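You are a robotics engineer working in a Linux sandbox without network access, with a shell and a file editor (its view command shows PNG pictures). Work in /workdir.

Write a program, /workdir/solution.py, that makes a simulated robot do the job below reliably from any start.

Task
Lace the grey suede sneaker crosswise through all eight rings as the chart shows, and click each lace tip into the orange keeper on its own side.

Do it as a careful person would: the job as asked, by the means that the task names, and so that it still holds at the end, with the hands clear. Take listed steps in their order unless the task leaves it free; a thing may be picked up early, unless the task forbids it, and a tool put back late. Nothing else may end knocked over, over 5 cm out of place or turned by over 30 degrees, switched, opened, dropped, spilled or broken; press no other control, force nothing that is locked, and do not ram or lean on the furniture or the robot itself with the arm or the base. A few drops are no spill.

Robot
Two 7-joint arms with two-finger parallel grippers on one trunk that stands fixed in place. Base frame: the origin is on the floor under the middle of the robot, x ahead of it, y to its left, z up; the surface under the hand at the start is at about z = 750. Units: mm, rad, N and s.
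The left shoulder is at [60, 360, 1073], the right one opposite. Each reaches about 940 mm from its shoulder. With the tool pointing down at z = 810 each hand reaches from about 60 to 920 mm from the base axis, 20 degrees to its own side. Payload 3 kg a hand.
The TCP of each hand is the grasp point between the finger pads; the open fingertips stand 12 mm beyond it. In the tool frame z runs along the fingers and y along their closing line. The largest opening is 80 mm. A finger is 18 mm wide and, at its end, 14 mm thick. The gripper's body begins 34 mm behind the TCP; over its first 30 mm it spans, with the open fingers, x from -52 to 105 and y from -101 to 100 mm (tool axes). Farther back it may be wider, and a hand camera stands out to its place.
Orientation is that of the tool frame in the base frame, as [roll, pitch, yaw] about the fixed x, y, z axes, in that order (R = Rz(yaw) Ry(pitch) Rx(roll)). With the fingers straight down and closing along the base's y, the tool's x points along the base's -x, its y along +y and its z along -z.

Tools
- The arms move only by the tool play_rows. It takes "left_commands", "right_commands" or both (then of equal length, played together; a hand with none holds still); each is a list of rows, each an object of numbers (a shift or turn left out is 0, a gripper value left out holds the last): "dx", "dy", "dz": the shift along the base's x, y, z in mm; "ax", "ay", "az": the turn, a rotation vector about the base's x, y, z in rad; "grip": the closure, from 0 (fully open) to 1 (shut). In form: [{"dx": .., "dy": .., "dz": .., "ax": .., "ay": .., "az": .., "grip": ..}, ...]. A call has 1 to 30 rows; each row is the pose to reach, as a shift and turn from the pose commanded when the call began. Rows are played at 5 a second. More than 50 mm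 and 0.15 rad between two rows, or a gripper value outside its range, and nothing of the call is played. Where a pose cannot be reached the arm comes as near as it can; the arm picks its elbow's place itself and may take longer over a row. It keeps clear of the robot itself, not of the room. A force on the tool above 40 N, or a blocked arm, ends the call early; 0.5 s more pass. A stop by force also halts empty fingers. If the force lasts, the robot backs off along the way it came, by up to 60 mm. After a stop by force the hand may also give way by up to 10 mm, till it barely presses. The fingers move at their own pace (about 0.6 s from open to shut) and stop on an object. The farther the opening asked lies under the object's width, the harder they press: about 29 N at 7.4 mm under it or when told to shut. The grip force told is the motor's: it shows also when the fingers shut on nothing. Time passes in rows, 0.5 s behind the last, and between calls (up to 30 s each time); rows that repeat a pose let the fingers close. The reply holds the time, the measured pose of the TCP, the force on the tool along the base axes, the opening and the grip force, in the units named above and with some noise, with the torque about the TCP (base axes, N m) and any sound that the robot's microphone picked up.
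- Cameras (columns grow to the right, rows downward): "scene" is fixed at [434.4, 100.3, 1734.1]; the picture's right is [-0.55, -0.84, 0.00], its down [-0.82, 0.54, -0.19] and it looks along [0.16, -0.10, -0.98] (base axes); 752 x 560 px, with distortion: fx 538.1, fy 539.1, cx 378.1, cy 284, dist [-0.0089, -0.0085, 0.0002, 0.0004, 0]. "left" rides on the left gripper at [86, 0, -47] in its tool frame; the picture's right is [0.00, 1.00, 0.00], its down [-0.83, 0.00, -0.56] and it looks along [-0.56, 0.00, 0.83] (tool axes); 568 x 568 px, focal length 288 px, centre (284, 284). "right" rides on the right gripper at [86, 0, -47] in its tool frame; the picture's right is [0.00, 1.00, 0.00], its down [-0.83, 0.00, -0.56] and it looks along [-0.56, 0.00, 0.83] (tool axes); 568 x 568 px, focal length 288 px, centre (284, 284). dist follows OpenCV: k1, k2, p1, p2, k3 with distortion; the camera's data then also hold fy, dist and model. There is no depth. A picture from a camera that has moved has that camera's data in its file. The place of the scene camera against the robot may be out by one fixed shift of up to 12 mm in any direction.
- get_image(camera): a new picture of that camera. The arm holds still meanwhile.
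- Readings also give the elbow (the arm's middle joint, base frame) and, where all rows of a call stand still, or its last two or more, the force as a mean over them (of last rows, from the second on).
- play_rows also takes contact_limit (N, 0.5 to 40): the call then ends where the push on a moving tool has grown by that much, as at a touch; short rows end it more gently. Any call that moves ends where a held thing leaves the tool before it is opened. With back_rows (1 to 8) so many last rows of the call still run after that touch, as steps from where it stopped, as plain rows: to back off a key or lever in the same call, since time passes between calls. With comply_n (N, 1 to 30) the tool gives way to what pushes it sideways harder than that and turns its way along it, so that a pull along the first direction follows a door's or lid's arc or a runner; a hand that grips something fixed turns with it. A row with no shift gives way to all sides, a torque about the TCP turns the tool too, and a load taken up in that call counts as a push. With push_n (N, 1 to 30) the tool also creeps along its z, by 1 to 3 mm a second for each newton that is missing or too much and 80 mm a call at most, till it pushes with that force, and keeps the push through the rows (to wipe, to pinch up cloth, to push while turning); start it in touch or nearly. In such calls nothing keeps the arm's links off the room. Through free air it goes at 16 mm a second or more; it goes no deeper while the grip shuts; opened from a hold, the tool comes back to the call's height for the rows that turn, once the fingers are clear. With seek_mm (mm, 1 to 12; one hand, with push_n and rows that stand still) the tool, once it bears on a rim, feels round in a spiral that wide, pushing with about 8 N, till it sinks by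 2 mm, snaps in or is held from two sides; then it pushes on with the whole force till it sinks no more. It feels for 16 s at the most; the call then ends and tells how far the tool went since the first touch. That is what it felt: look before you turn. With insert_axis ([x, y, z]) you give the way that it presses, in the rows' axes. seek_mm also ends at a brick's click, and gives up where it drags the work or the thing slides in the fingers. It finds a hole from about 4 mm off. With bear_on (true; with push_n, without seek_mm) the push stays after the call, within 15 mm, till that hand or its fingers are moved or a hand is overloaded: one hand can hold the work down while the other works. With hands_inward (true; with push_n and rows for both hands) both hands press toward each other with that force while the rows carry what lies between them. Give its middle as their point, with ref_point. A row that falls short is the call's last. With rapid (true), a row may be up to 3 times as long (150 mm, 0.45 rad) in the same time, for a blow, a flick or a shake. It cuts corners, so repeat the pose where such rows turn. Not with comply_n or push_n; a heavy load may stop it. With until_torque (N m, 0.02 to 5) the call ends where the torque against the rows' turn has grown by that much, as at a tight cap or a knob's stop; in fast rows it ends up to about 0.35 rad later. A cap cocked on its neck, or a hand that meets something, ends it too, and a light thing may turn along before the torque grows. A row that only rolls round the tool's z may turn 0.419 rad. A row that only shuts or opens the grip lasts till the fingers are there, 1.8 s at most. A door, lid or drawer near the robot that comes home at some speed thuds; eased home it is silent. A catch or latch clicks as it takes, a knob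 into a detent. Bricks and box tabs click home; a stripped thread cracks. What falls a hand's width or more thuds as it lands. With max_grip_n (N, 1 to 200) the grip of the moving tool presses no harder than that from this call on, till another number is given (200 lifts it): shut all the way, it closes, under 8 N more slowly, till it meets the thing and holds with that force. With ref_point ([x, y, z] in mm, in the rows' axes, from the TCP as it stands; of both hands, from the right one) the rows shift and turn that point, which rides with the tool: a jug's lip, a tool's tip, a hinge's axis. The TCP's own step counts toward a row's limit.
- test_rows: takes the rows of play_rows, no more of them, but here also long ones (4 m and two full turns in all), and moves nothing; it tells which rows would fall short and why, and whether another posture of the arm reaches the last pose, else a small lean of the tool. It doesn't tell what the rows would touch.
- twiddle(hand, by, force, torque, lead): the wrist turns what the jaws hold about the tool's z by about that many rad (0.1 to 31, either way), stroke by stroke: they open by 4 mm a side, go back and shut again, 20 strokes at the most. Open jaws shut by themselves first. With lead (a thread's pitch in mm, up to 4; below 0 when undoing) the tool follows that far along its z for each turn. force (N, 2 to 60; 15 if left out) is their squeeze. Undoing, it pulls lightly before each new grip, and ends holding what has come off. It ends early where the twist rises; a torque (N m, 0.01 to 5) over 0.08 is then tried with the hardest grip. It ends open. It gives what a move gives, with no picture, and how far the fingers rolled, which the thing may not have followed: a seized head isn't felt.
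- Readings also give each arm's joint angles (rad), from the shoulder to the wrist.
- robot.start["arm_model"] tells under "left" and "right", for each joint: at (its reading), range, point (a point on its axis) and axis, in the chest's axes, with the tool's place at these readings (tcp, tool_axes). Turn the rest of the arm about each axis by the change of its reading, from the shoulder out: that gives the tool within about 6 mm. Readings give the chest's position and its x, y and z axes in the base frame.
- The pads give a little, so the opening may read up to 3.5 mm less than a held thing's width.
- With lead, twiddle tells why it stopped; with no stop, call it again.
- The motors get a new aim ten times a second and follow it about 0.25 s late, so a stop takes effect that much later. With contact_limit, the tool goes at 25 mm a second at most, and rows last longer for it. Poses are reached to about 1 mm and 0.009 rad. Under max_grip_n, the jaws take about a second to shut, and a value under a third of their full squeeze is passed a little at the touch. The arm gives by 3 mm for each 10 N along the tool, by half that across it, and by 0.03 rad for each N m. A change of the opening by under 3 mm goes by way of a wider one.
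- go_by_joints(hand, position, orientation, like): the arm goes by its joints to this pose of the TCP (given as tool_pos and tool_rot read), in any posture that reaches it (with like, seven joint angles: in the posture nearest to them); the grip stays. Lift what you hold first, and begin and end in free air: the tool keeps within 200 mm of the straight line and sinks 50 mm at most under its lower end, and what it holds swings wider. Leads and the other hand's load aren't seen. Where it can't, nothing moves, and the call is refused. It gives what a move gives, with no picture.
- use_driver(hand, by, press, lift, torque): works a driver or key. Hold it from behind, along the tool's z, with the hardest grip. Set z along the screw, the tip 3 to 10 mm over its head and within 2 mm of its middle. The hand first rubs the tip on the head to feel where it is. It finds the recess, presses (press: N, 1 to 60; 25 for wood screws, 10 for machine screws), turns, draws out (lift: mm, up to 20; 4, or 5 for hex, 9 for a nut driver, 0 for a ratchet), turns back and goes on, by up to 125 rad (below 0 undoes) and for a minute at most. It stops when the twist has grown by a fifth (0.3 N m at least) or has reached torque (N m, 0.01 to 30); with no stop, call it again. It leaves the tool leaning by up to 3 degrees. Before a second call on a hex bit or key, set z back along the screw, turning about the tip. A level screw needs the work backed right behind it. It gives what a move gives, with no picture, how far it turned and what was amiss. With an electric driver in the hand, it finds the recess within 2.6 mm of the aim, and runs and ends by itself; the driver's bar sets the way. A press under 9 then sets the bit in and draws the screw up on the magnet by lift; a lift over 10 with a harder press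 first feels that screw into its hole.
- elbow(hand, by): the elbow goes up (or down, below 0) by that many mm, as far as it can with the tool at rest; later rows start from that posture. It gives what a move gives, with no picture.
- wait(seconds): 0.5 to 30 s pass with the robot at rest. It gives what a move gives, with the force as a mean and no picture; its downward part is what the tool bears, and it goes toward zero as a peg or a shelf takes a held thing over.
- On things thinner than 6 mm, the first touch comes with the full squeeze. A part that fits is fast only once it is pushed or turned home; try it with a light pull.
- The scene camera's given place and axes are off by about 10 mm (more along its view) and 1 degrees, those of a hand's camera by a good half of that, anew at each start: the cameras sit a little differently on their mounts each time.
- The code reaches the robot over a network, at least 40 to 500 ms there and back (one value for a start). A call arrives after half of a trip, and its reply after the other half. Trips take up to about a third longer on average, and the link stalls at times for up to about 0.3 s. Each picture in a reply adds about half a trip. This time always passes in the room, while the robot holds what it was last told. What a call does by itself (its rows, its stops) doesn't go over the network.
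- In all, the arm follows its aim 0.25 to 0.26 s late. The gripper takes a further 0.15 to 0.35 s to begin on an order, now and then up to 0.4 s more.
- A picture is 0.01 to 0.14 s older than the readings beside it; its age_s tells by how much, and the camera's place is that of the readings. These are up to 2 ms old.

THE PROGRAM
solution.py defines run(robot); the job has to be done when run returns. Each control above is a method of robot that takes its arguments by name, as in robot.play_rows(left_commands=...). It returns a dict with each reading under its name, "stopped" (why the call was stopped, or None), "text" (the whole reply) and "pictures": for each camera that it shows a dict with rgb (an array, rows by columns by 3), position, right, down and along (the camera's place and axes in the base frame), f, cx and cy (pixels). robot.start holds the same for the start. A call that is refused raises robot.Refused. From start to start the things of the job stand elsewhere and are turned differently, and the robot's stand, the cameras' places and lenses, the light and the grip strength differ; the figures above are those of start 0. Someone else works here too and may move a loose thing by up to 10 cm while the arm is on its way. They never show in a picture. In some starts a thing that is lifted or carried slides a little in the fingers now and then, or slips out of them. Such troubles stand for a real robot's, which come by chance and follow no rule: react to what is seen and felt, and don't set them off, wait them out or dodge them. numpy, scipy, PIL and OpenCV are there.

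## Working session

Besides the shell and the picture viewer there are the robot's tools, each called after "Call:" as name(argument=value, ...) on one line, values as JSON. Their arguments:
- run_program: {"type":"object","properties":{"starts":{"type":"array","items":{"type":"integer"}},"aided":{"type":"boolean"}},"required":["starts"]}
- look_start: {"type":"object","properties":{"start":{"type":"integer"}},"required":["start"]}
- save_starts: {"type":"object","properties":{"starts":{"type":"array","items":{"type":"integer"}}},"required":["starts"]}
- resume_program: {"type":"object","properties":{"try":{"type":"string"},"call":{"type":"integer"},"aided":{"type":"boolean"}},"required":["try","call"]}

Start 0 reads:
clock: 0.0
left_tool_pos: [560.9, 230.6, 1116.6]
left_tool_rot: [3.141, 0.0, -3.141]
left_force: [-1.3, -0.3, -2.0]
left_moment: [-0.05, 0.0, 0.03]
left_grip_width: 80.2
left_gripper_force: 0.1
left_joint angles: [0.134, -0.124, 0.113, 2.093, 0.016, 1.173, 0.241]
left_elbow: [102.2, 345.5, 1398.8]
right_tool_pos: [503.1, -231.0, 1040.6]
right_tool_rot: [-3.142, 0.0, 3.142]
right_force: [-0.4, 0.3, -0.2]
right_moment: [0.0, 0.02, 0.01]
right_grip_width: 79.9
right_gripper_force: 0.0
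right_joint angles: [0.157, -0.223, 0.122, 2.4, 0.033, 0.963, 0.258]
right_elbow: [66.8, -350.5, 1398.5]
chest position: [0.1, -0.1, 1073.0]
chest axes: [[1.0, -0.0002, 0.0], [0.0002, 1.0, 0.0], [0.0, 0.0, 1.0]]
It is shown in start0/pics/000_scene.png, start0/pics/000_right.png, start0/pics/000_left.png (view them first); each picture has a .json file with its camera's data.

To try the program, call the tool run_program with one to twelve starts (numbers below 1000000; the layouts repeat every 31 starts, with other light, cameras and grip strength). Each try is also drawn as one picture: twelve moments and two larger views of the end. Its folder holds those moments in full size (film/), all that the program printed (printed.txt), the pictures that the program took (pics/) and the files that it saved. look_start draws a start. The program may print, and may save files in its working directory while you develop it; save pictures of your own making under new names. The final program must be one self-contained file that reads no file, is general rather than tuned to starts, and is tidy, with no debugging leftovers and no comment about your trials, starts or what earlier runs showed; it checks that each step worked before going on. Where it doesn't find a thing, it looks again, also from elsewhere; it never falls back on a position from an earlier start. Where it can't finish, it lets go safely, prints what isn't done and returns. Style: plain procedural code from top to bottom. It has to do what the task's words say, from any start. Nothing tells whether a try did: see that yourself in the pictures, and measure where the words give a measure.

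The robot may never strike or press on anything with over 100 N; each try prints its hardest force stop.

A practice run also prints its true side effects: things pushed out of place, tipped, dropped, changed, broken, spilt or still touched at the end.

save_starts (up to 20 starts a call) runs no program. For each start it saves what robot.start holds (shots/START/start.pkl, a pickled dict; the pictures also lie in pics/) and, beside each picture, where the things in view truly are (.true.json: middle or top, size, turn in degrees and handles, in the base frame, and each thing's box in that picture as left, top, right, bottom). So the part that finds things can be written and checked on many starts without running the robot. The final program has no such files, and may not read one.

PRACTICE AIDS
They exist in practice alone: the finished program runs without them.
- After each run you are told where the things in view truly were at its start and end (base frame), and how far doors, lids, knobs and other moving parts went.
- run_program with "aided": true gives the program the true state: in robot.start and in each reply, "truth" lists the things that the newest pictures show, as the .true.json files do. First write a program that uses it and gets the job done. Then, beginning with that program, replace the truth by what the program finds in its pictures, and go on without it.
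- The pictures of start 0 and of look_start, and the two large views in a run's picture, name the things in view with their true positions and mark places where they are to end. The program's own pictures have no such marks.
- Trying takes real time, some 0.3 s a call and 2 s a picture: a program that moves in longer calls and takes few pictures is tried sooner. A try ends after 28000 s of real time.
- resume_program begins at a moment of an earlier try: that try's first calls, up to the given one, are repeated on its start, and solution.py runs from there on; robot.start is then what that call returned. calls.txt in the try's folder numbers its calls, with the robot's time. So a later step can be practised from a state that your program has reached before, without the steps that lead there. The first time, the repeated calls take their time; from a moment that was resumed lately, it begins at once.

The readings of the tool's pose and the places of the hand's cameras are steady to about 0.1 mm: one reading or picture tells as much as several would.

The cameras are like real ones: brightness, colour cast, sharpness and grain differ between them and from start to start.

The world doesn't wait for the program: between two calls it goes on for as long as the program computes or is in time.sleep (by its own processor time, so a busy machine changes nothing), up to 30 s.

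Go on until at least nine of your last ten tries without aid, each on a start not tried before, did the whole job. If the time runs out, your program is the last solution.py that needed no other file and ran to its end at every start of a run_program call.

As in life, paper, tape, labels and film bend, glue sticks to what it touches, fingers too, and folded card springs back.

```bash
cd /workdir; ls -laR . | head -50; nproc; free -g; cat start0/pics/*.json
```

```text
.:
total 16
drwxr-xr-x  4 agent agent 4096 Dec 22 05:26 .
drwxr-xr-x 22 root  root  4096 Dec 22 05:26 ..
drwxr-xr-x  2 agent agent 4096 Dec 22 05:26 pics
drwxr-xr-x  3 agent agent 4096 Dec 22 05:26 start0

./pics:
total 8
drwxr-xr-x 2 agent agent 4096 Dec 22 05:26 .
drwxr-xr-x 4 agent agent 4096 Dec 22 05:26 ..

./start0:
total 12
drwxr-xr-x 3 agent agent 4096 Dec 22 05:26 .
drwxr-xr-x 4 agent agent 4096 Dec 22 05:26 ..
drwxr-xr-x 2 agent agent 4096 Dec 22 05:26 pics

./start0/pics:
total 1392
drwxr-xr-x 2 agent agent   4096 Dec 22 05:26 .
drwxr-xr-x 3 agent agent   4096 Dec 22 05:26 ..
-rw-r--r-- 1 agent agent    189 Jan  1  1970 000_left.json
-rw-r--r-- 1 agent agent 421383 Jan  1  1970 000_left.png
-rw-r--r-- 1 agent agent    196 Jan  1  1970 000_right.json
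-rw-r--r-- 1 agent agent 441971 Jan  1  1970 000_right.png
-rw-r--r-- 1 agent agent    276 Jan  1  1970 000_scene.json
-rw-r--r-- 1 agent agent 537692 Jan  1  1970 000_scene.png
2
               total        used        free      shared  buff/cache   available
Mem:               3           0           3           0           0           3
Swap:              0           0           0
{"position": [475.6, 229.7, 1163.6], "right": [0.002, 1.0, 0.0], "down": [0.8261, -0.0017, 0.5635], "along": [0.5635, -0.001, -0.8261], "f": 287.5, "cx": 284.0, "cy": 284.0, "age_s": 0.041}{"position": [417.7, -230.4, 1088.0], "right": [0.0022, 1.0, -0.0001], "down": [0.8261, -0.0018, 0.5634], "along": [0.5634, -0.0012, -0.8261], "f": 287.5, "cx": 284.0, "cy": 284.0, "age_s": 0.052}{"position": [434.4, 100.3, 1734.1], "right": [-0.5464, -0.8375, 0.0], "down": [-0.8222, 0.5364, -0.1907], "along": [0.1597, -0.1042, -0.9817], "f": 538.1, "cx": 378.1, "cy": 284.0, "fy": 539.1, "dist": [-0.0089, -0.0085, 0.0002, 0.0004, 0], "model": "radial", "age_s": 0.109}
```

View /workdir/start0/pics/000_scene.png

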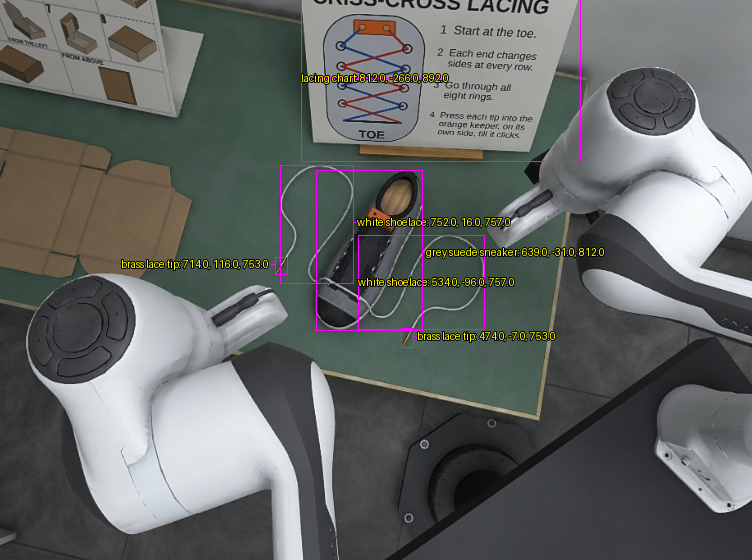

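View /workdir/start0/pics/000_right.png

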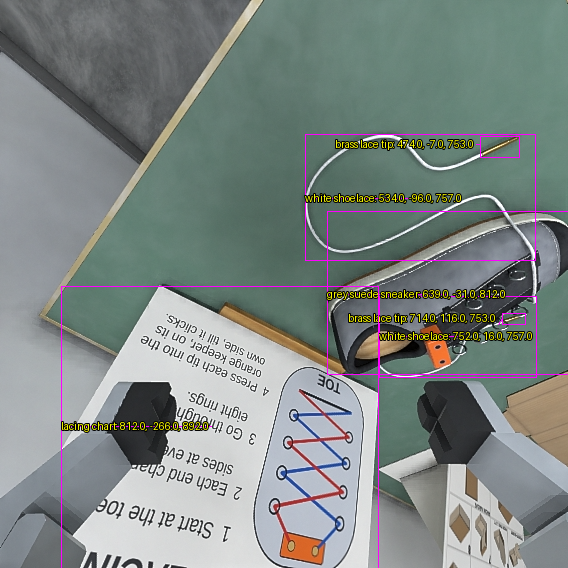

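View /workdir/start0/pics/000_left.png

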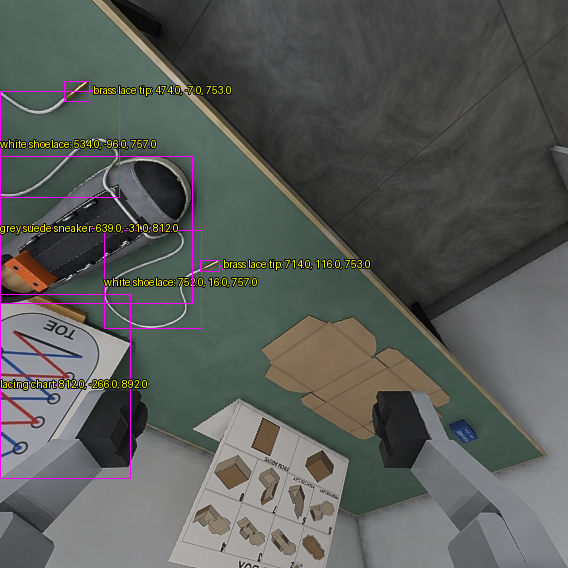

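Call:
save_starts(starts=[0,1,2,3,4,5,6,7,8,9,10,11,12,13,14,15])

```text
shots/0: start.pkl, pics/000_scene.true.json, pics/000_right.true.json, pics/000_left.true.json
shots/1: start.pkl, pics/000_scene.true.json, pics/000_right.true.json, pics/000_left.true.json
shots/2: start.pkl, pics/000_scene.true.json, pics/000_right.true.json, pics/000_left.true.json
shots/3: start.pkl, pics/000_scene.true.json, pics/000_right.true.json, pics/000_left.true.json
shots/4: start.pkl, pics/000_scene.true.json, pics/000_right.true.json, pics/000_left.true.json
shots/5: start.pkl, pics/000_scene.true.json, pics/000_right.true.json, pics/000_left.true.json
shots/6: start.pkl, pics/000_scene.true.json, pics/000_right.true.json, pics/000_left.true.json
shots/7: start.pkl, pics/000_scene.true.json, pics/000_right.true.json, pics/000_left.true.json
shots/8: start.pkl, pics/000_scene.true.json, pics/000_right.true.json, pics/000_left.true.json
shots/9: start.pkl, pics/000_scene.true.json, pics/000_right.true.json, pics/000_left.true.json
shots/10: start.pkl, pics/000_scene.true.json, pics/000_right.true.json, pics/000_left.true.json
shots/11: start.pkl, pics/000_scene.true.json, pics/000_right.true.json, pics/000_left.true.json
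shots/12: start.pkl, pics/000_scene.true.json, pics/000_right.true.json, pics/000_left.true.json
shots/13: start.pkl, pics/000_scene.true.json, pics/000_right.true.json, pics/000_left.true.json
shots/14: start.pkl, pics/000_scene.true.json, pics/000_right.true.json, pics/000_left.true.json
shots/15: start.pkl, pics/000_scene.true.json, pics/000_right.true.json, pics/000_left.true.json
```

Call:
look_start(start=1)

```text
clock: 0.0
left_tool_pos: [650.4, 208.4, 1105.3]
left_tool_rot: [-3.141, 0.0, 3.141]
left_force: [0.8, -0.2, 0.2]
left_moment: [-0.01, 0.01, 0.02]
left_grip_width: 79.8
left_gripper_force: 0.1
left_joint angles: [0.176, 0.164, 0.08, 1.77, -0.014, 1.21, 0.26]
left_elbow: [191.2, 331.3, 1371.4]
right_tool_pos: [511.6, -306.3, 1085.7]
right_tool_rot: [3.142, 0.0, 3.141]
right_force: [-0.7, -0.1, -0.7]
right_moment: [0.01, -0.03, 0.0]
right_grip_width: 79.8
right_gripper_force: 0.0
right_joint angles: [0.03, -0.29, 0.082, 2.346, 0.026, 1.084, 0.098]
right_elbow: [48.9, -352.6, 1395.4]
chest position: [0.2, 0.0, 1073.0]
chest axes: [[1.0, -0.0002, 0.0], [0.0002, 1.0, 0.0], [0.0, 0.0, 1.0]]
pictures: runs/002_start1/pics/000_scene.png, runs/002_start1/pics/000_right.png, runs/002_start1/pics/000_left.png
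```

```bash
cd /workdir; ls -R shots/0 runs; cat shots/0/pics/000_scene.true.json; echo; cat shots/0/pics/000_right.true.json; echo; python3 -c "
import pickle
d=pickle.load(open('shots/0/start.pkl','rb'))
for k,v in d.items():
    if k=='pictures':
        for c,p in v.items(): print(c,{a:(b if a!='rgb' else b.shape) for a,b in p.items()})
    else: print(k,repr(v))
"; python3 -V; pip list 2>/dev/null
```

```text
runs:
002_start1

runs/002_start1:
pics

runs/002_start1/pics:
000_left.json
000_left.png
000_right.json
000_right.png
000_scene.json
000_scene.png

shots/0:
pics
start.pkl

shots/0/pics:
000_left.json
000_left.png
000_left.true.json
000_right.json
000_right.png
000_right.true.json
000_scene.json
000_scene.png
000_scene.true.json
{"time_s": 0.0, "things": [{"name": "white shoelace", "centre": [752.0, 16.0, 757.0], "corners": [[722.0, 100.0, 753.0], [625.0, 57.0, 816.0], [789.0, -80.0, 752.0], [853.0, -14.0, 752.0]], "top_z": 818.0, "box": [280, 165, 353, 283]}, {"name": "brass lace tip", "centre": [714.0, 116.0, 753.0], "size": [5.0, 5.0, 36.0], "yaw": -153.0, "tilt": 90, "foot_top_z": [750.0, 755.0], "box": [275, 257, 287, 274]}, {"name": "white shoelace", "centre": [534.0, -96.0, 757.0], "corners": [[482.0, -23.0, 753.0], [499.0, -196.0, 752.0], [591.0, -183.0, 752.0], [575.0, 31.0, 816.0]], "top_z": 818.0, "box": [358, 235, 484, 329]}, {"name": "brass lace tip", "centre": [474.0, -7.0, 753.0], "size": [5.0, 5.0, 36.0], "yaw": -153.0, "tilt": 90, "foot_top_z": [750.0, 755.0], "box": [401, 328, 413, 347]}, {"name": "grey suede sneaker", "centre": [639.0, -31.0, 812.0], "size": [110.0, 304.0, 125.0], "yaw": -153.0, "tilt": 0, "foot_top_z": [750.0, 875.0], "box": [316, 170, 422, 330]}, {"name": "lacing chart", "centre": [812.0, -266.0, 892.0], "size": [420.0,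 150.0, 285.0], "yaw": -125.0, "tilt": 0, "foot_top_z": [750.0, 1035.0], "box": [301, -5, 580, 161]}]}
{"time_s": 0.0, "things": [{"name": "white shoelace", "centre": [752.0, 16.0, 757.0], "corners": [[722.0, 100.0, 753.0], [625.0, 57.0, 816.0], [789.0, -80.0, 752.0], [853.0, -14.0, 752.0]], "top_z": 818.0, "box": [379, 296, 536, 377]}, {"name": "brass lace tip", "centre": [714.0, 116.0, 753.0], "size": [5.0, 5.0, 36.0], "yaw": -153.0, "tilt": 90, "foot_top_z": [750.0, 755.0], "box": [502, 313, 525, 324]}, {"name": "white shoelace", "centre": [534.0, -96.0, 757.0], "corners": [[482.0, -23.0, 753.0], [499.0, -196.0, 752.0], [591.0, -183.0, 752.0], [575.0, 31.0, 816.0]], "top_z": 818.0, "box": [305, 134, 535, 260]}, {"name": "brass lace tip", "centre": [474.0, -7.0, 753.0], "size": [5.0, 5.0, 36.0], "yaw": -153.0, "tilt": 90, "foot_top_z": [750.0, 755.0], "box": [480, 136, 519, 157]}, {"name": "grey suede sneaker", "centre": [639.0, -31.0, 812.0], "size": [110.0, 304.0, 125.0], "yaw": -153.0, "tilt": 0, "foot_top_z": [750.0, 875.0], "box": [327, 211, 568, 374]}, {"name": "lacing chart", "centre": [812.0, -266.0, 892.0], "size": [420.0, 150.0, 285.0], "yaw": -125.0, "tilt": 0, "foot_top_z": [750.0, 1035.0], "box": [61, 286, 378, 568]}]}
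stopped None
text 'clock: 0.0\nleft_tool_pos: [560.9, 230.6, 1116.6]\nleft_tool_rot: [3.141, 0.0, -3.141]\nleft_force: [-1.3, -0.3, -2.0]\nleft_moment: [-0.05, 0.0, 0.03]\nleft_grip_width: 80.2\nleft_gripper_force: 0.1\nleft_joint angles: [0.134, -0.124, 0.113, 2.093, 0.016, 1.173, 0.241]\nleft_elbow: [102.2, 345.5, 1398.8]\nright_tool_pos: [503.1, -231.0, 1040.6]\nright_tool_rot: [-3.142, 0.0, 3.142]\nright_force: [-0.4, 0.3, -0.2]\nright_moment: [0.0, 0.02, 0.01]\nright_grip_width: 79.9\nright_gripper_force: 0.0\nright_joint angles: [0.157, -0.223, 0.122, 2.4, 0.033, 0.963, 0.258]\nright_elbow: [66.8, -350.5, 1398.5]\nchest position: [0.1, -0.1, 1073.0]\nchest axes: [[1.0, -0.0002, 0.0], [0.0002, 1.0, 0.0], [0.0, 0.0, 1.0]]'
clock 0.0
left_tool_pos [560.9, 230.6, 1116.6]
left_tool_rot [3.141, 0.0, -3.141]
left_force [-1.3, -0.3, -2.0]
left_moment [-0.05, 0.0, 0.03]
left_grip_width 80.2
left_gripper_force 0.1
left_joint angles [0.134, -0.124, 0.113, 2.093, 0.016, 1.173, 0.241]
left_elbow [102.2, 345.5, 1398.8]
right_tool_pos [503.1, -231.0, 1040.6]
right_tool_rot [-3.142, 0.0, 3.142]
right_force [-0.4, 0.3, -0.2]
right_moment [0.0, 0.02, 0.01]
right_grip_width 79.9
right_gripper_force 0.0
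right_joint angles [0.157, -0.223, 0.122, 2.4, 0.033, 0.963, 0.258]
right_elbow [66.8, -350.5, 1398.5]
chest position [0.1, -0.1, 1073.0]
chest axes [[1.0, -0.0002, 0.0], [0.0002, 1.0, 0.0], [0.0, 0.0, 1.0]]
scene {'position': array([ 434.4,  100.3, 1734.1]), 'right': array([-0.5464, -0.8375,  0.    ]), 'down': array([-0.8222,  0.5364, -0.1907]), 'along': array([ 0.1597, -0.1042, -0.9817]), 'f': 538.1, 'cx': 378.1, 'cy': 284.0, 'fy': 539.1, 'dist': array([-0.0089, -0.0085,  0.0002,  0.0004,  0.    ]), 'model': 'radial', 'age_s': 0.109, 'rgb': (560, 752, 3)}
right {'position': array([ 417.7, -230.4, 1088. ]), 'right': array([ 2.2e-03,  1.0e+00, -1.0e-04]), 'down': array([ 0.8261, -0.0018,  0.5634]), 'along': array([ 0.5634, -0.0012, -0.8261]), 'f': 287.5, 'cx': 284.0, 'cy': 284.0, 'age_s': 0.052, 'rgb': (568, 568, 3)}
left {'position': array([ 475.6,  229.7, 1163.6]), 'right': array([0.002, 1.   , 0.   ]), 'down': array([ 0.8261, -0.0017,  0.5635]), 'along': array([ 0.5635, -0.001 , -0.8261]), 'f': 287.5, 'cx': 284.0, 'cy': 284.0, 'age_s': 0.041, 'rgb': (568, 568, 3)}
arm_model {'left': {'at': [0.13387, -0.12357, 0.1138, 2.09265, 0.01518, 1.17199, 0.24051], 'range': [[-2.86234, 2.86234], [-1.72788, 1.72788], [-2.86234, 2.86234], [0.10472, 3.03687], [-2.86234, 2.86234], [-0.57596, 3.12414], [-3.64774, 2.07694]], 'point': [[60.0, 360.0, 0.0], [60.0, 360.0, 0.0], [21.4, 365.2, 313.6], [100.8, 345.1, 323.7], [475.2, 251.8, 250.5], [475.2, 251.8, 250.5], [560.7, 230.8, 143.5]], 'axis': [[0.0, 0.0, -1.0], [0.1334, 0.9911, 0.0], [0.1222, -0.0164, -0.9924], [0.2442, 0.9696, 0.014], [-0.8949, 0.2198, 0.3884], [0.2385, 0.9711, 0.0], [0.0001, 0.0, 1.0]], 'slides': [False, False, False, False, False, False, False], 'tcp': [560.6, 230.8, 43.5], 'tool_axes': [[-1.0, 0.0002, 0.0001], [0.0002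, 1.0, 0.0], [-0.0001, 0.0, -1.0]]}, 'right': {'at': [0.15778, -0.22253, 0.12217, 2.39948, 0.03264, 0.96342, 0.25848], 'range': [[-2.86234, 2.86234], [-1.72788, 1.72788], [-2.86234, 2.86234], [0.10472, 3.03687], [-2.86234, 2.86234], [-0.57596, 3.12414], [-3.64774, 2.07694]], 'point': [[60.0, -360.0, 0.0], [60.0, -360.0, 0.0], [-8.9, -371.0, 308.2], [68.4, -348.5, 326.3], [418.1, -253.3, 174.8], [418.1, -253.3, 174.8], [503.1, -230.9, 67.8]], 'axis': [[0.0, 0.0, 1.0], [-0.1571, 0.9876, 0.0], [-0.218, -0.0347, 0.9753], [-0.2733, 0.9616, -0.0269], [0.7939, 0.2097, -0.5707], [-0.2554, 0.9668, 0.0], [0.0, -0.0001, -1.0]], 'slides': [False, False, False, False, False, False, False], 'tcp': [503.1, -230.9, -32.2], 'tool_axes': [[-1.0, 0.0001, 0.0], [0.0001, 1.0, -0.0001], [0.0, -0.0001, -1.0]]}}
Python 3.13.15
```

View /workdir/runs/002_start1/pics/000_scene.png

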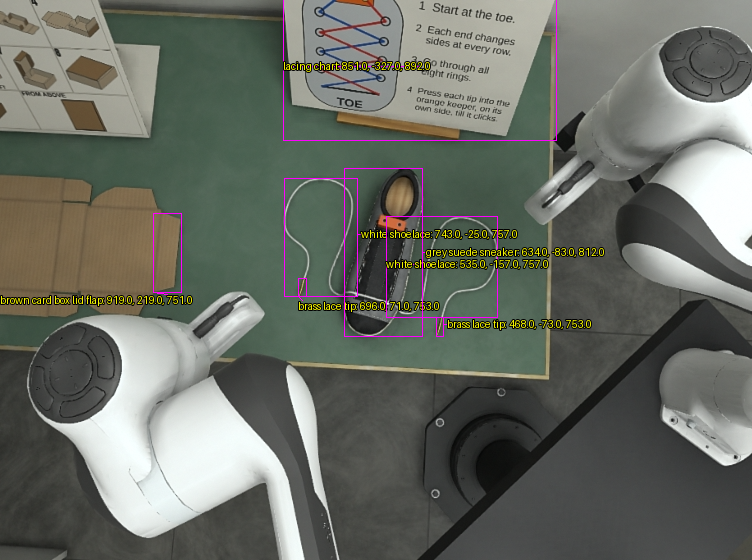

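Call:
save_starts(starts=[16,17,18,19,20,21,22,23,24,25,26,27,28,29,30])

```text
shots/16: start.pkl, pics/000_scene.true.json, pics/000_right.true.json, pics/000_left.true.json
shots/17: start.pkl, pics/000_scene.true.json, pics/000_right.true.json, pics/000_left.true.json
shots/18: start.pkl, pics/000_scene.true.json, pics/000_right.true.json, pics/000_left.true.json
shots/19: start.pkl, pics/000_scene.true.json, pics/000_right.true.json, pics/000_left.true.json
shots/20: start.pkl, pics/000_scene.true.json, pics/000_right.true.json, pics/000_left.true.json
shots/21: start.pkl, pics/000_scene.true.json, pics/000_right.true.json, pics/000_left.true.json
shots/22: start.pkl, pics/000_scene.true.json, pics/000_right.true.json, pics/000_left.true.json
shots/23: start.pkl, pics/000_scene.true.json, pics/000_right.true.json, pics/000_left.true.json
shots/24: start.pkl, pics/000_scene.true.json, pics/000_right.true.json, pics/000_left.true.json
shots/25: start.pkl, pics/000_scene.true.json, pics/000_right.true.json, pics/000_left.true.json
shots/26: start.pkl, pics/000_scene.true.json, pics/000_right.true.json, pics/000_left.true.json
shots/27: start.pkl, pics/000_scene.true.json, pics/000_right.true.json, pics/000_left.true.json
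shots/28: start.pkl, pics/000_scene.true.json, pics/000_right.true.json, pics/000_left.true.json
shots/29: start.pkl, pics/000_scene.true.json, pics/000_right.true.json, pics/000_left.true.json
shots/30: start.pkl, pics/000_scene.true.json, pics/000_right.true.json, pics/000_left.true.json
```

```bash
cd /workdir; mkdir -p tmp; cat > tmp/m.py <<'E'
import pickle,json,numpy as np,cv2,os
ims=[]
for s in range(31):
    if not os.path.exists(f'shots/{s}'): continue
    d=pickle.load(open(f'shots/{s}/start.pkl','rb'))
    t=json.load(open(f'shots/{s}/pics/000_scene.true.json'))['things']
    print(s,[ (x['name'][:12],x['centre'],x.get('yaw'),x['size'] if 'sneak' in x['name'] else '') for x in t if x['name'] in('grey suede sneaker','brass lace tip','lacing chart') or 'sneak' in x['name']], d['chest position'], d['left_tool_pos'], d['right_tool_pos'],d['pictures']['scene']['position'])
    ims.append(cv2.resize(d['pictures']['scene']['rgb'][:,:,::-1],(500,372),interpolation=cv2.INTER_AREA))
while len(ims)%16: ims.append(ims[0]*0)
for k in range(len(ims)//16):
    cv2.imwrite(f'tmp/m{k}.png',np.vstack([np.hstack(ims[k*16+i*4:k*16+i*4+4]) for i in range(4)]))
E
python3 tmp/m.py
```

```text
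0 [('brass lace t', [714.0, 116.0, 753.0], -153.0, ''), ('brass lace t', [474.0, -7.0, 753.0], -153.0, ''), ('grey suede s', [639.0, -31.0, 812.0], -153.0, [110.0, 304.0, 125.0]), ('lacing chart', [812.0, -266.0, 892.0], -125.0, '')] [0.1, -0.1, 1073.0] [560.9, 230.6, 1116.6] [503.1, -231.0, 1040.6] [ 434.4  100.3 1734.1]
1 [('brass lace t', [696.0, 71.0, 753.0], -148.0, ''), ('brass lace t', [468.0, -73.0, 753.0], -148.0, ''), ('grey suede s', [634.0, -83.0, 812.0], -148.0, [110.0, 304.0, 125.0]), ('lacing chart', [851.0, -327.0, 892.0], -141.0, '')] [0.2, 0.0, 1073.0] [650.4, 208.4, 1105.3] [511.6, -306.3, 1085.7] [ 527.1   33.9 1745.1]
2 [('brass lace t', [537.0, 26.0, 753.0], -122.0, ''), ('brass lace t', [393.0, -203.0, 753.0], -122.0, ''), ('grey suede s', [547.0, -140.0, 812.0], -122.0, [110.0, 304.0, 125.0]), ('lacing chart', [738.0, -333.0, 892.0], -141.0, '')] [0.1, 0.1, 1072.9] [559.1, 154.4, 1038.0] [442.6, -315.6, 1093.1] [ 500.7  173.8 1687.3]
3 [('brass lace t', [674.0, 139.0, 753.0], -125.0, ''), ('brass lace t', [519.0, -83.0, 753.0], -125.0, ''), ('grey suede s', [676.0, -27.0, 812.0], -125.0, [110.0, 304.0, 125.0])] [0.0, 0.1, 1073.2] [599.8, 287.9, 1077.1] [561.1, -186.4, 1125.1] [ 366.2   43.6 1717.6]
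4 [('brass lace t', [686.0, 42.0, 753.0], -156.0, ''), ('brass lace t', [440.0, -68.0, 753.0], -156.0, ''), ('grey suede s', [603.0, -101.0, 812.0], -156.0, [110.0, 304.0, 125.0]), ('lacing chart', [884.0, -247.0, 892.0], -123.0, '')] [0.0, -0.1, 1073.1] [625.8, 210.0, 1027.6] [571.9, -258.3, 1119.4] [ 468.3   21.1 1747.7]
5 [('brass lace t', [699.0, 93.0, 753.0], -135.0, ''), ('brass lace t', [508.0, -97.0, 753.0], -135.0, ''), ('grey suede s', [672.0, -71.0, 812.0], -135.0, [110.0, 304.0, 125.0]), ('lacing chart', [910.0, -336.0, 892.0], -123.0, '')] [-0.1, 0.1, 1073.0] [491.3, 158.4, 1069.7] [567.5, -364.9, 1076.6] [ 350.8   46.9 1685.4]
6 [('brass lace t', [618.0, 203.0, 753.0], -118.0, ''), ('brass lace t', [493.0, -36.0, 753.0], -118.0, ''), ('grey suede s', [642.0, 39.0, 812.0], -118.0, [110.0, 304.0, 125.0]), ('lacing chart', [911.0, -137.0, 892.0], -118.0, '')] [0.0, 0.1, 1073.0] [534.3, 230.9, 1120.6] [520.1, -178.2, 1040.5] [ 428.2  -18.3 1718. ]
7 [('brass lace t', [637.0, -34.0, 753.0], -129.0, ''), ('brass lace t', [468.0, -245.0, 753.0], -129.0, ''), ('grey suede s', [628.0, -200.0, 812.0], -129.0, [110.0, 304.0, 125.0])] [-0.1, 0.1, 1072.9] [563.6, 121.4, 1045.6] [412.6, -307.0, 1088.8] [ 840.8  632.3 1768.2]
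8 [('brass lace t', [656.0, -24.0, 753.0], -132.0, ''), ('brass lace t', [476.0, -225.0, 753.0], -132.0, ''), ('grey suede s', [638.0, -189.0, 812.0], -132.0, [110.0, 304.0, 125.0])] [0.0, -0.1, 1073.0] [408.6, 41.0, 1057.6] [428.9, -313.4, 1028.6] [ 519.8 -113.4 1722.3]
9 [('brass lace t', [716.0, 186.0, 753.0], -127.0, ''), ('brass lace t', [552.0, -29.0, 753.0], -127.0, ''), ('grey suede s', [711.0, 20.0, 812.0], -127.0, [110.0, 304.0, 125.0])] [-0.1, -0.1, 1073.1] [564.9, 284.6, 1107.2] [532.4, -135.0, 1097.4] [ 613.   330.5 1693.9]
10 [('brass lace t', [660.0, 115.0, 753.0], -127.0, ''), ('brass lace t', [500.0, -102.0, 753.0], -127.0, ''), ('lacing chart', [848.0, -261.0, 892.0], -136.0, ''), ('grey suede s', [658.0, -51.0, 812.0], -127.0, [110.0, 304.0, 125.0])] [-0.1, 0.1, 1073.1] [620.4, 316.5, 1024.2] [598.5, -310.7, 1110.7] [ 285.6  132.4 2028. ]
11 [('brass lace t', [619.0, 59.0, 753.0], -119.0, ''), ('brass lace t', [489.0, -177.0, 753.0], -119.0, ''), ('grey suede s', [639.0, -106.0, 812.0], -119.0, [110.0, 304.0, 125.0])] [-0.0, -0.1, 1073.0] [514.9, 89.5, 1045.5] [453.8, -265.5, 1030.8] [ 497.2  -12.1 1769.7]
12 [('brass lace t', [706.0, -6.0, 753.0], -157.0, ''), ('brass lace t', [457.0, -110.0, 753.0], -157.0, ''), ('grey suede s', [619.0, -147.0, 812.0], -157.0, [110.0, 304.0, 125.0])] [-0.2, 0.1, 1072.9] [504.3, 154.5, 1126.1] [415.7, -327.4, 1054.7] [ 234.3 -135.6 2071.4]
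13 [('brass lace t', [701.0, -62.0, 753.0], -152.0, ''), ('brass lace t', [463.0, -189.0, 753.0], -152.0, ''), ('grey suede s', [627.0, -211.0, 812.0], -152.0, [110.0, 304.0, 125.0]), ('lacing chart', [845.0, -470.0, 892.0], -151.0, '')] [-0.0, 0.1, 1073.0] [608.3, 37.9, 1071.0] [485.6, -469.0, 1031.4] [ 548.4  -96.8 1765.6]
14 [('brass lace t', [667.0, 76.0, 753.0], -144.0, ''), ('brass lace t', [448.0, -83.0, 753.0], -144.0, ''), ('grey suede s', [615.0, -82.0, 812.0], -144.0, [110.0, 304.0, 125.0]), ('lacing chart', [869.0, -313.0, 892.0], -119.0, '')] [-0.1, -0.1, 1073.0] [652.5, 215.7, 1085.4] [492.7, -205.0, 1038.7] [ 502.    44.4 1761.1]
15 [('brass lace t', [613.0, 146.0, 753.0], -123.0, ''), ('brass lace t', [466.0, -80.0, 753.0], -123.0, ''), ('grey suede s', [621.0, -20.0, 812.0], -123.0, [110.0, 304.0, 125.0]), ('lacing chart', [796.0, -295.0, 892.0], -134.0, '')] [-0.1, 0.0, 1072.9] [518.4, 189.1, 1040.2] [458.6, -246.3, 1039.2] [ 459.5  112.4 1728.5]
16 [('brass lace t', [672.0, 233.0, 753.0], -122.0, ''), ('brass lace t', [528.0, 5.0, 753.0], -122.0, ''), ('grey suede s', [682.0, 68.0, 812.0], -122.0, [110.0, 304.0, 125.0]), ('lacing chart', [911.0, -240.0, 892.0], -131.0, '')] [0.0, -0.1, 1073.0] [584.6, 262.8, 1064.9] [567.9, -153.5, 1071.3] [ 529.3   74.9 1768.7]
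17 [('brass lace t', [526.0, -1.0, 753.0], -117.0, ''), ('brass lace t', [402.0, -241.0, 753.0], -117.0, ''), ('lacing chart', [762.0, -403.0, 892.0], -139.0, ''), ('grey suede s', [550.0, -166.0, 812.0], -117.0, [110.0, 304.0, 125.0])] [0.2, 0.0, 1073.2] [481.7, 58.6, 1045.3] [533.8, -401.2, 1070.8] [ 567.4  342.4 1998.5]
18 [('brass lace t', [684.0, 205.0, 753.0], -117.0, ''), ('brass lace t', [562.0, -36.0, 753.0], -117.0, ''), ('grey suede s', [710.0, 41.0, 812.0], -117.0, [110.0, 304.0, 125.0]), ('lacing chart', [969.0, -139.0, 892.0], -143.0, '')] [0.0, 0.0, 1073.0] [510.8, 254.8, 1101.1] [614.1, -155.3, 1044.3] [ 524.9  163.1 1764.3]
19 [('brass lace t', [746.0, 194.0, 753.0], -157.0, ''), ('brass lace t', [497.0, 91.0, 753.0], -157.0, ''), ('grey suede s', [659.0, 53.0, 812.0], -157.0, [110.0, 304.0, 125.0]), ('lacing chart', [891.0, -161.0, 892.0], -142.0, '')] [-0.1, 0.1, 1073.2] [488.3, 302.0, 1049.5] [628.6, -160.0, 1115.9] [ 624.   287.7 1739.7]
20 [('brass lace t', [681.0, 112.0, 753.0], -122.0, ''), ('brass lace t', [539.0, -117.0, 753.0], -122.0, '')] [0.0, 0.1, 1073.1] [509.1, 190.8, 1127.9] [494.3, -293.9, 1124.5] [ 543.1  167.7 1753. ]
21 [('brass lace t', [691.0, 179.0, 753.0], -110.0, ''), ('brass lace t', [600.0, -75.0, 753.0], -110.0, ''), ('grey suede s', [737.0, 20.0, 812.0], -110.0, [110.0, 304.0, 125.0]), ('lacing chart', [926.0, -256.0, 892.0], -142.0, '')] [-0.0, -0.1, 1073.0] [548.2, 269.9, 1073.0] [628.2, -192.2, 1025.2] [ 589.9  187.1 1745.1]
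22 [('brass lace t', [625.0, 135.0, 753.0], -133.0, ''), ('brass lace t', [440.0, -62.0, 753.0], -133.0, ''), ('grey suede s', [603.0, -29.0, 812.0], -133.0, [110.0, 304.0, 125.0]), ('lacing chart', [904.0, -153.0, 892.0], -132.0, '')] [-0.1, 0.0, 1072.7] [570.3, 234.5, 1122.7] [627.8, -202.3, 1086.7] [ 426.1   18.6 1726.5]
23 [('brass lace t', [663.0, 146.0, 753.0], -125.0, ''), ('brass lace t', [506.0, -74.0, 753.0], -125.0, ''), ('grey suede s', [664.0, -20.0, 812.0], -125.0, [110.0, 304.0, 125.0])] [0.1, -0.2, 1073.1] [535.6, 262.9, 1033.1] [581.3, -215.1, 1129.6] [ 450.2  247.5 2093.2]
24 [('brass lace t', [591.0, 128.0, 753.0], -128.0, ''), ('brass lace t', [427.0, -86.0, 753.0], -127.0, ''), ('grey suede s', [586.0, -38.0, 812.0], -127.0, [110.0, 304.0, 125.0])] [-0.0, 0.0, 1073.0] [654.2, 178.2, 1114.0] [503.9, -192.6, 1123.1] [ 376.4  115.9 1748.5]
25 [('brass lace t', [777.0, -71.0, 753.0], -157.0, ''), ('brass lace t', [528.0, -177.0, 753.0], -157.0, ''), ('grey suede s', [690.0, -213.0, 812.0], -157.0, [110.0, 304.0, 125.0])] [0.0, -0.2, 1072.9] [632.0, 120.8, 1071.0] [454.3, -386.7, 1099.1] [ 373.7  -73.1 1692.9]
26 [('brass lace t', [685.0, 210.0, 753.0], -122.0, ''), ('brass lace t', [542.0, -19.0, 753.0], -122.0, ''), ('grey suede s', [696.0, 44.0, 812.0], -122.0, [110.0, 304.0, 125.0]), ('lacing chart', [894.0, -225.0, 892.0], -126.0, '')] [-0.0, 0.2, 1073.0] [568.3, 327.2, 1042.7] [525.5, -177.0, 1056.7] [ 419.8   -8.7 1729. ]
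27 [('brass lace t', [550.0, 139.0, 753.0], -120.0, ''), ('brass lace t', [413.0, -95.0, 753.0], -120.0, ''), ('lacing chart', [780.0, -228.0, 892.0], -132.0, ''), ('grey suede s', [565.0, -27.0, 812.0], -120.0, [110.0, 304.0, 125.0])] [0.1, 0.0, 1072.9] [502.1, 260.6, 1035.3] [545.7, -287.5, 1061.4] [ 385.9  109.9 1722.3]
28 [('brass lace t', [706.0, 52.0, 753.0], -146.0, ''), ('brass lace t', [481.0, -98.0, 753.0], -146.0, ''), ('grey suede s', [648.0, -104.0, 812.0], -146.0, [110.0, 304.0, 125.0]), ('lacing chart', [824.0, -334.0, 892.0], -136.0, '')] [0.0, 0.0, 1073.0] [541.7, 166.7, 1117.3] [492.7, -311.9, 1077.2] [ 381.6  -66.8 1716.8]
29 [('brass lace t', [642.0, 140.0, 753.0], -119.0, ''), ('brass lace t', [513.0, -97.0, 753.0], -119.0, ''), ('grey suede s', [662.0, -25.0, 812.0], -119.0, [110.0, 304.0, 125.0])] [0.1, 0.3, 1073.0] [512.7, 231.7, 1021.7] [475.0, -256.3, 1096.1] [ 526.7  194.1 1715. ]
30 [('brass lace t', [721.0, 234.0, 753.0], -137.0, ''), ('brass lace t', [523.0, 50.0, 753.0], -137.0, ''), ('grey suede s', [688.0, 71.0, 812.0], -137.0, [110.0, 304.0, 125.0]), ('lacing chart', [941.0, -186.0, 892.0], -144.0, '')] [-0.0, 0.1, 1073.0] [568.4, 356.8, 1033.9] [592.4, -226.3, 1049.4] [ 553.6  374.4 1715.6]
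```

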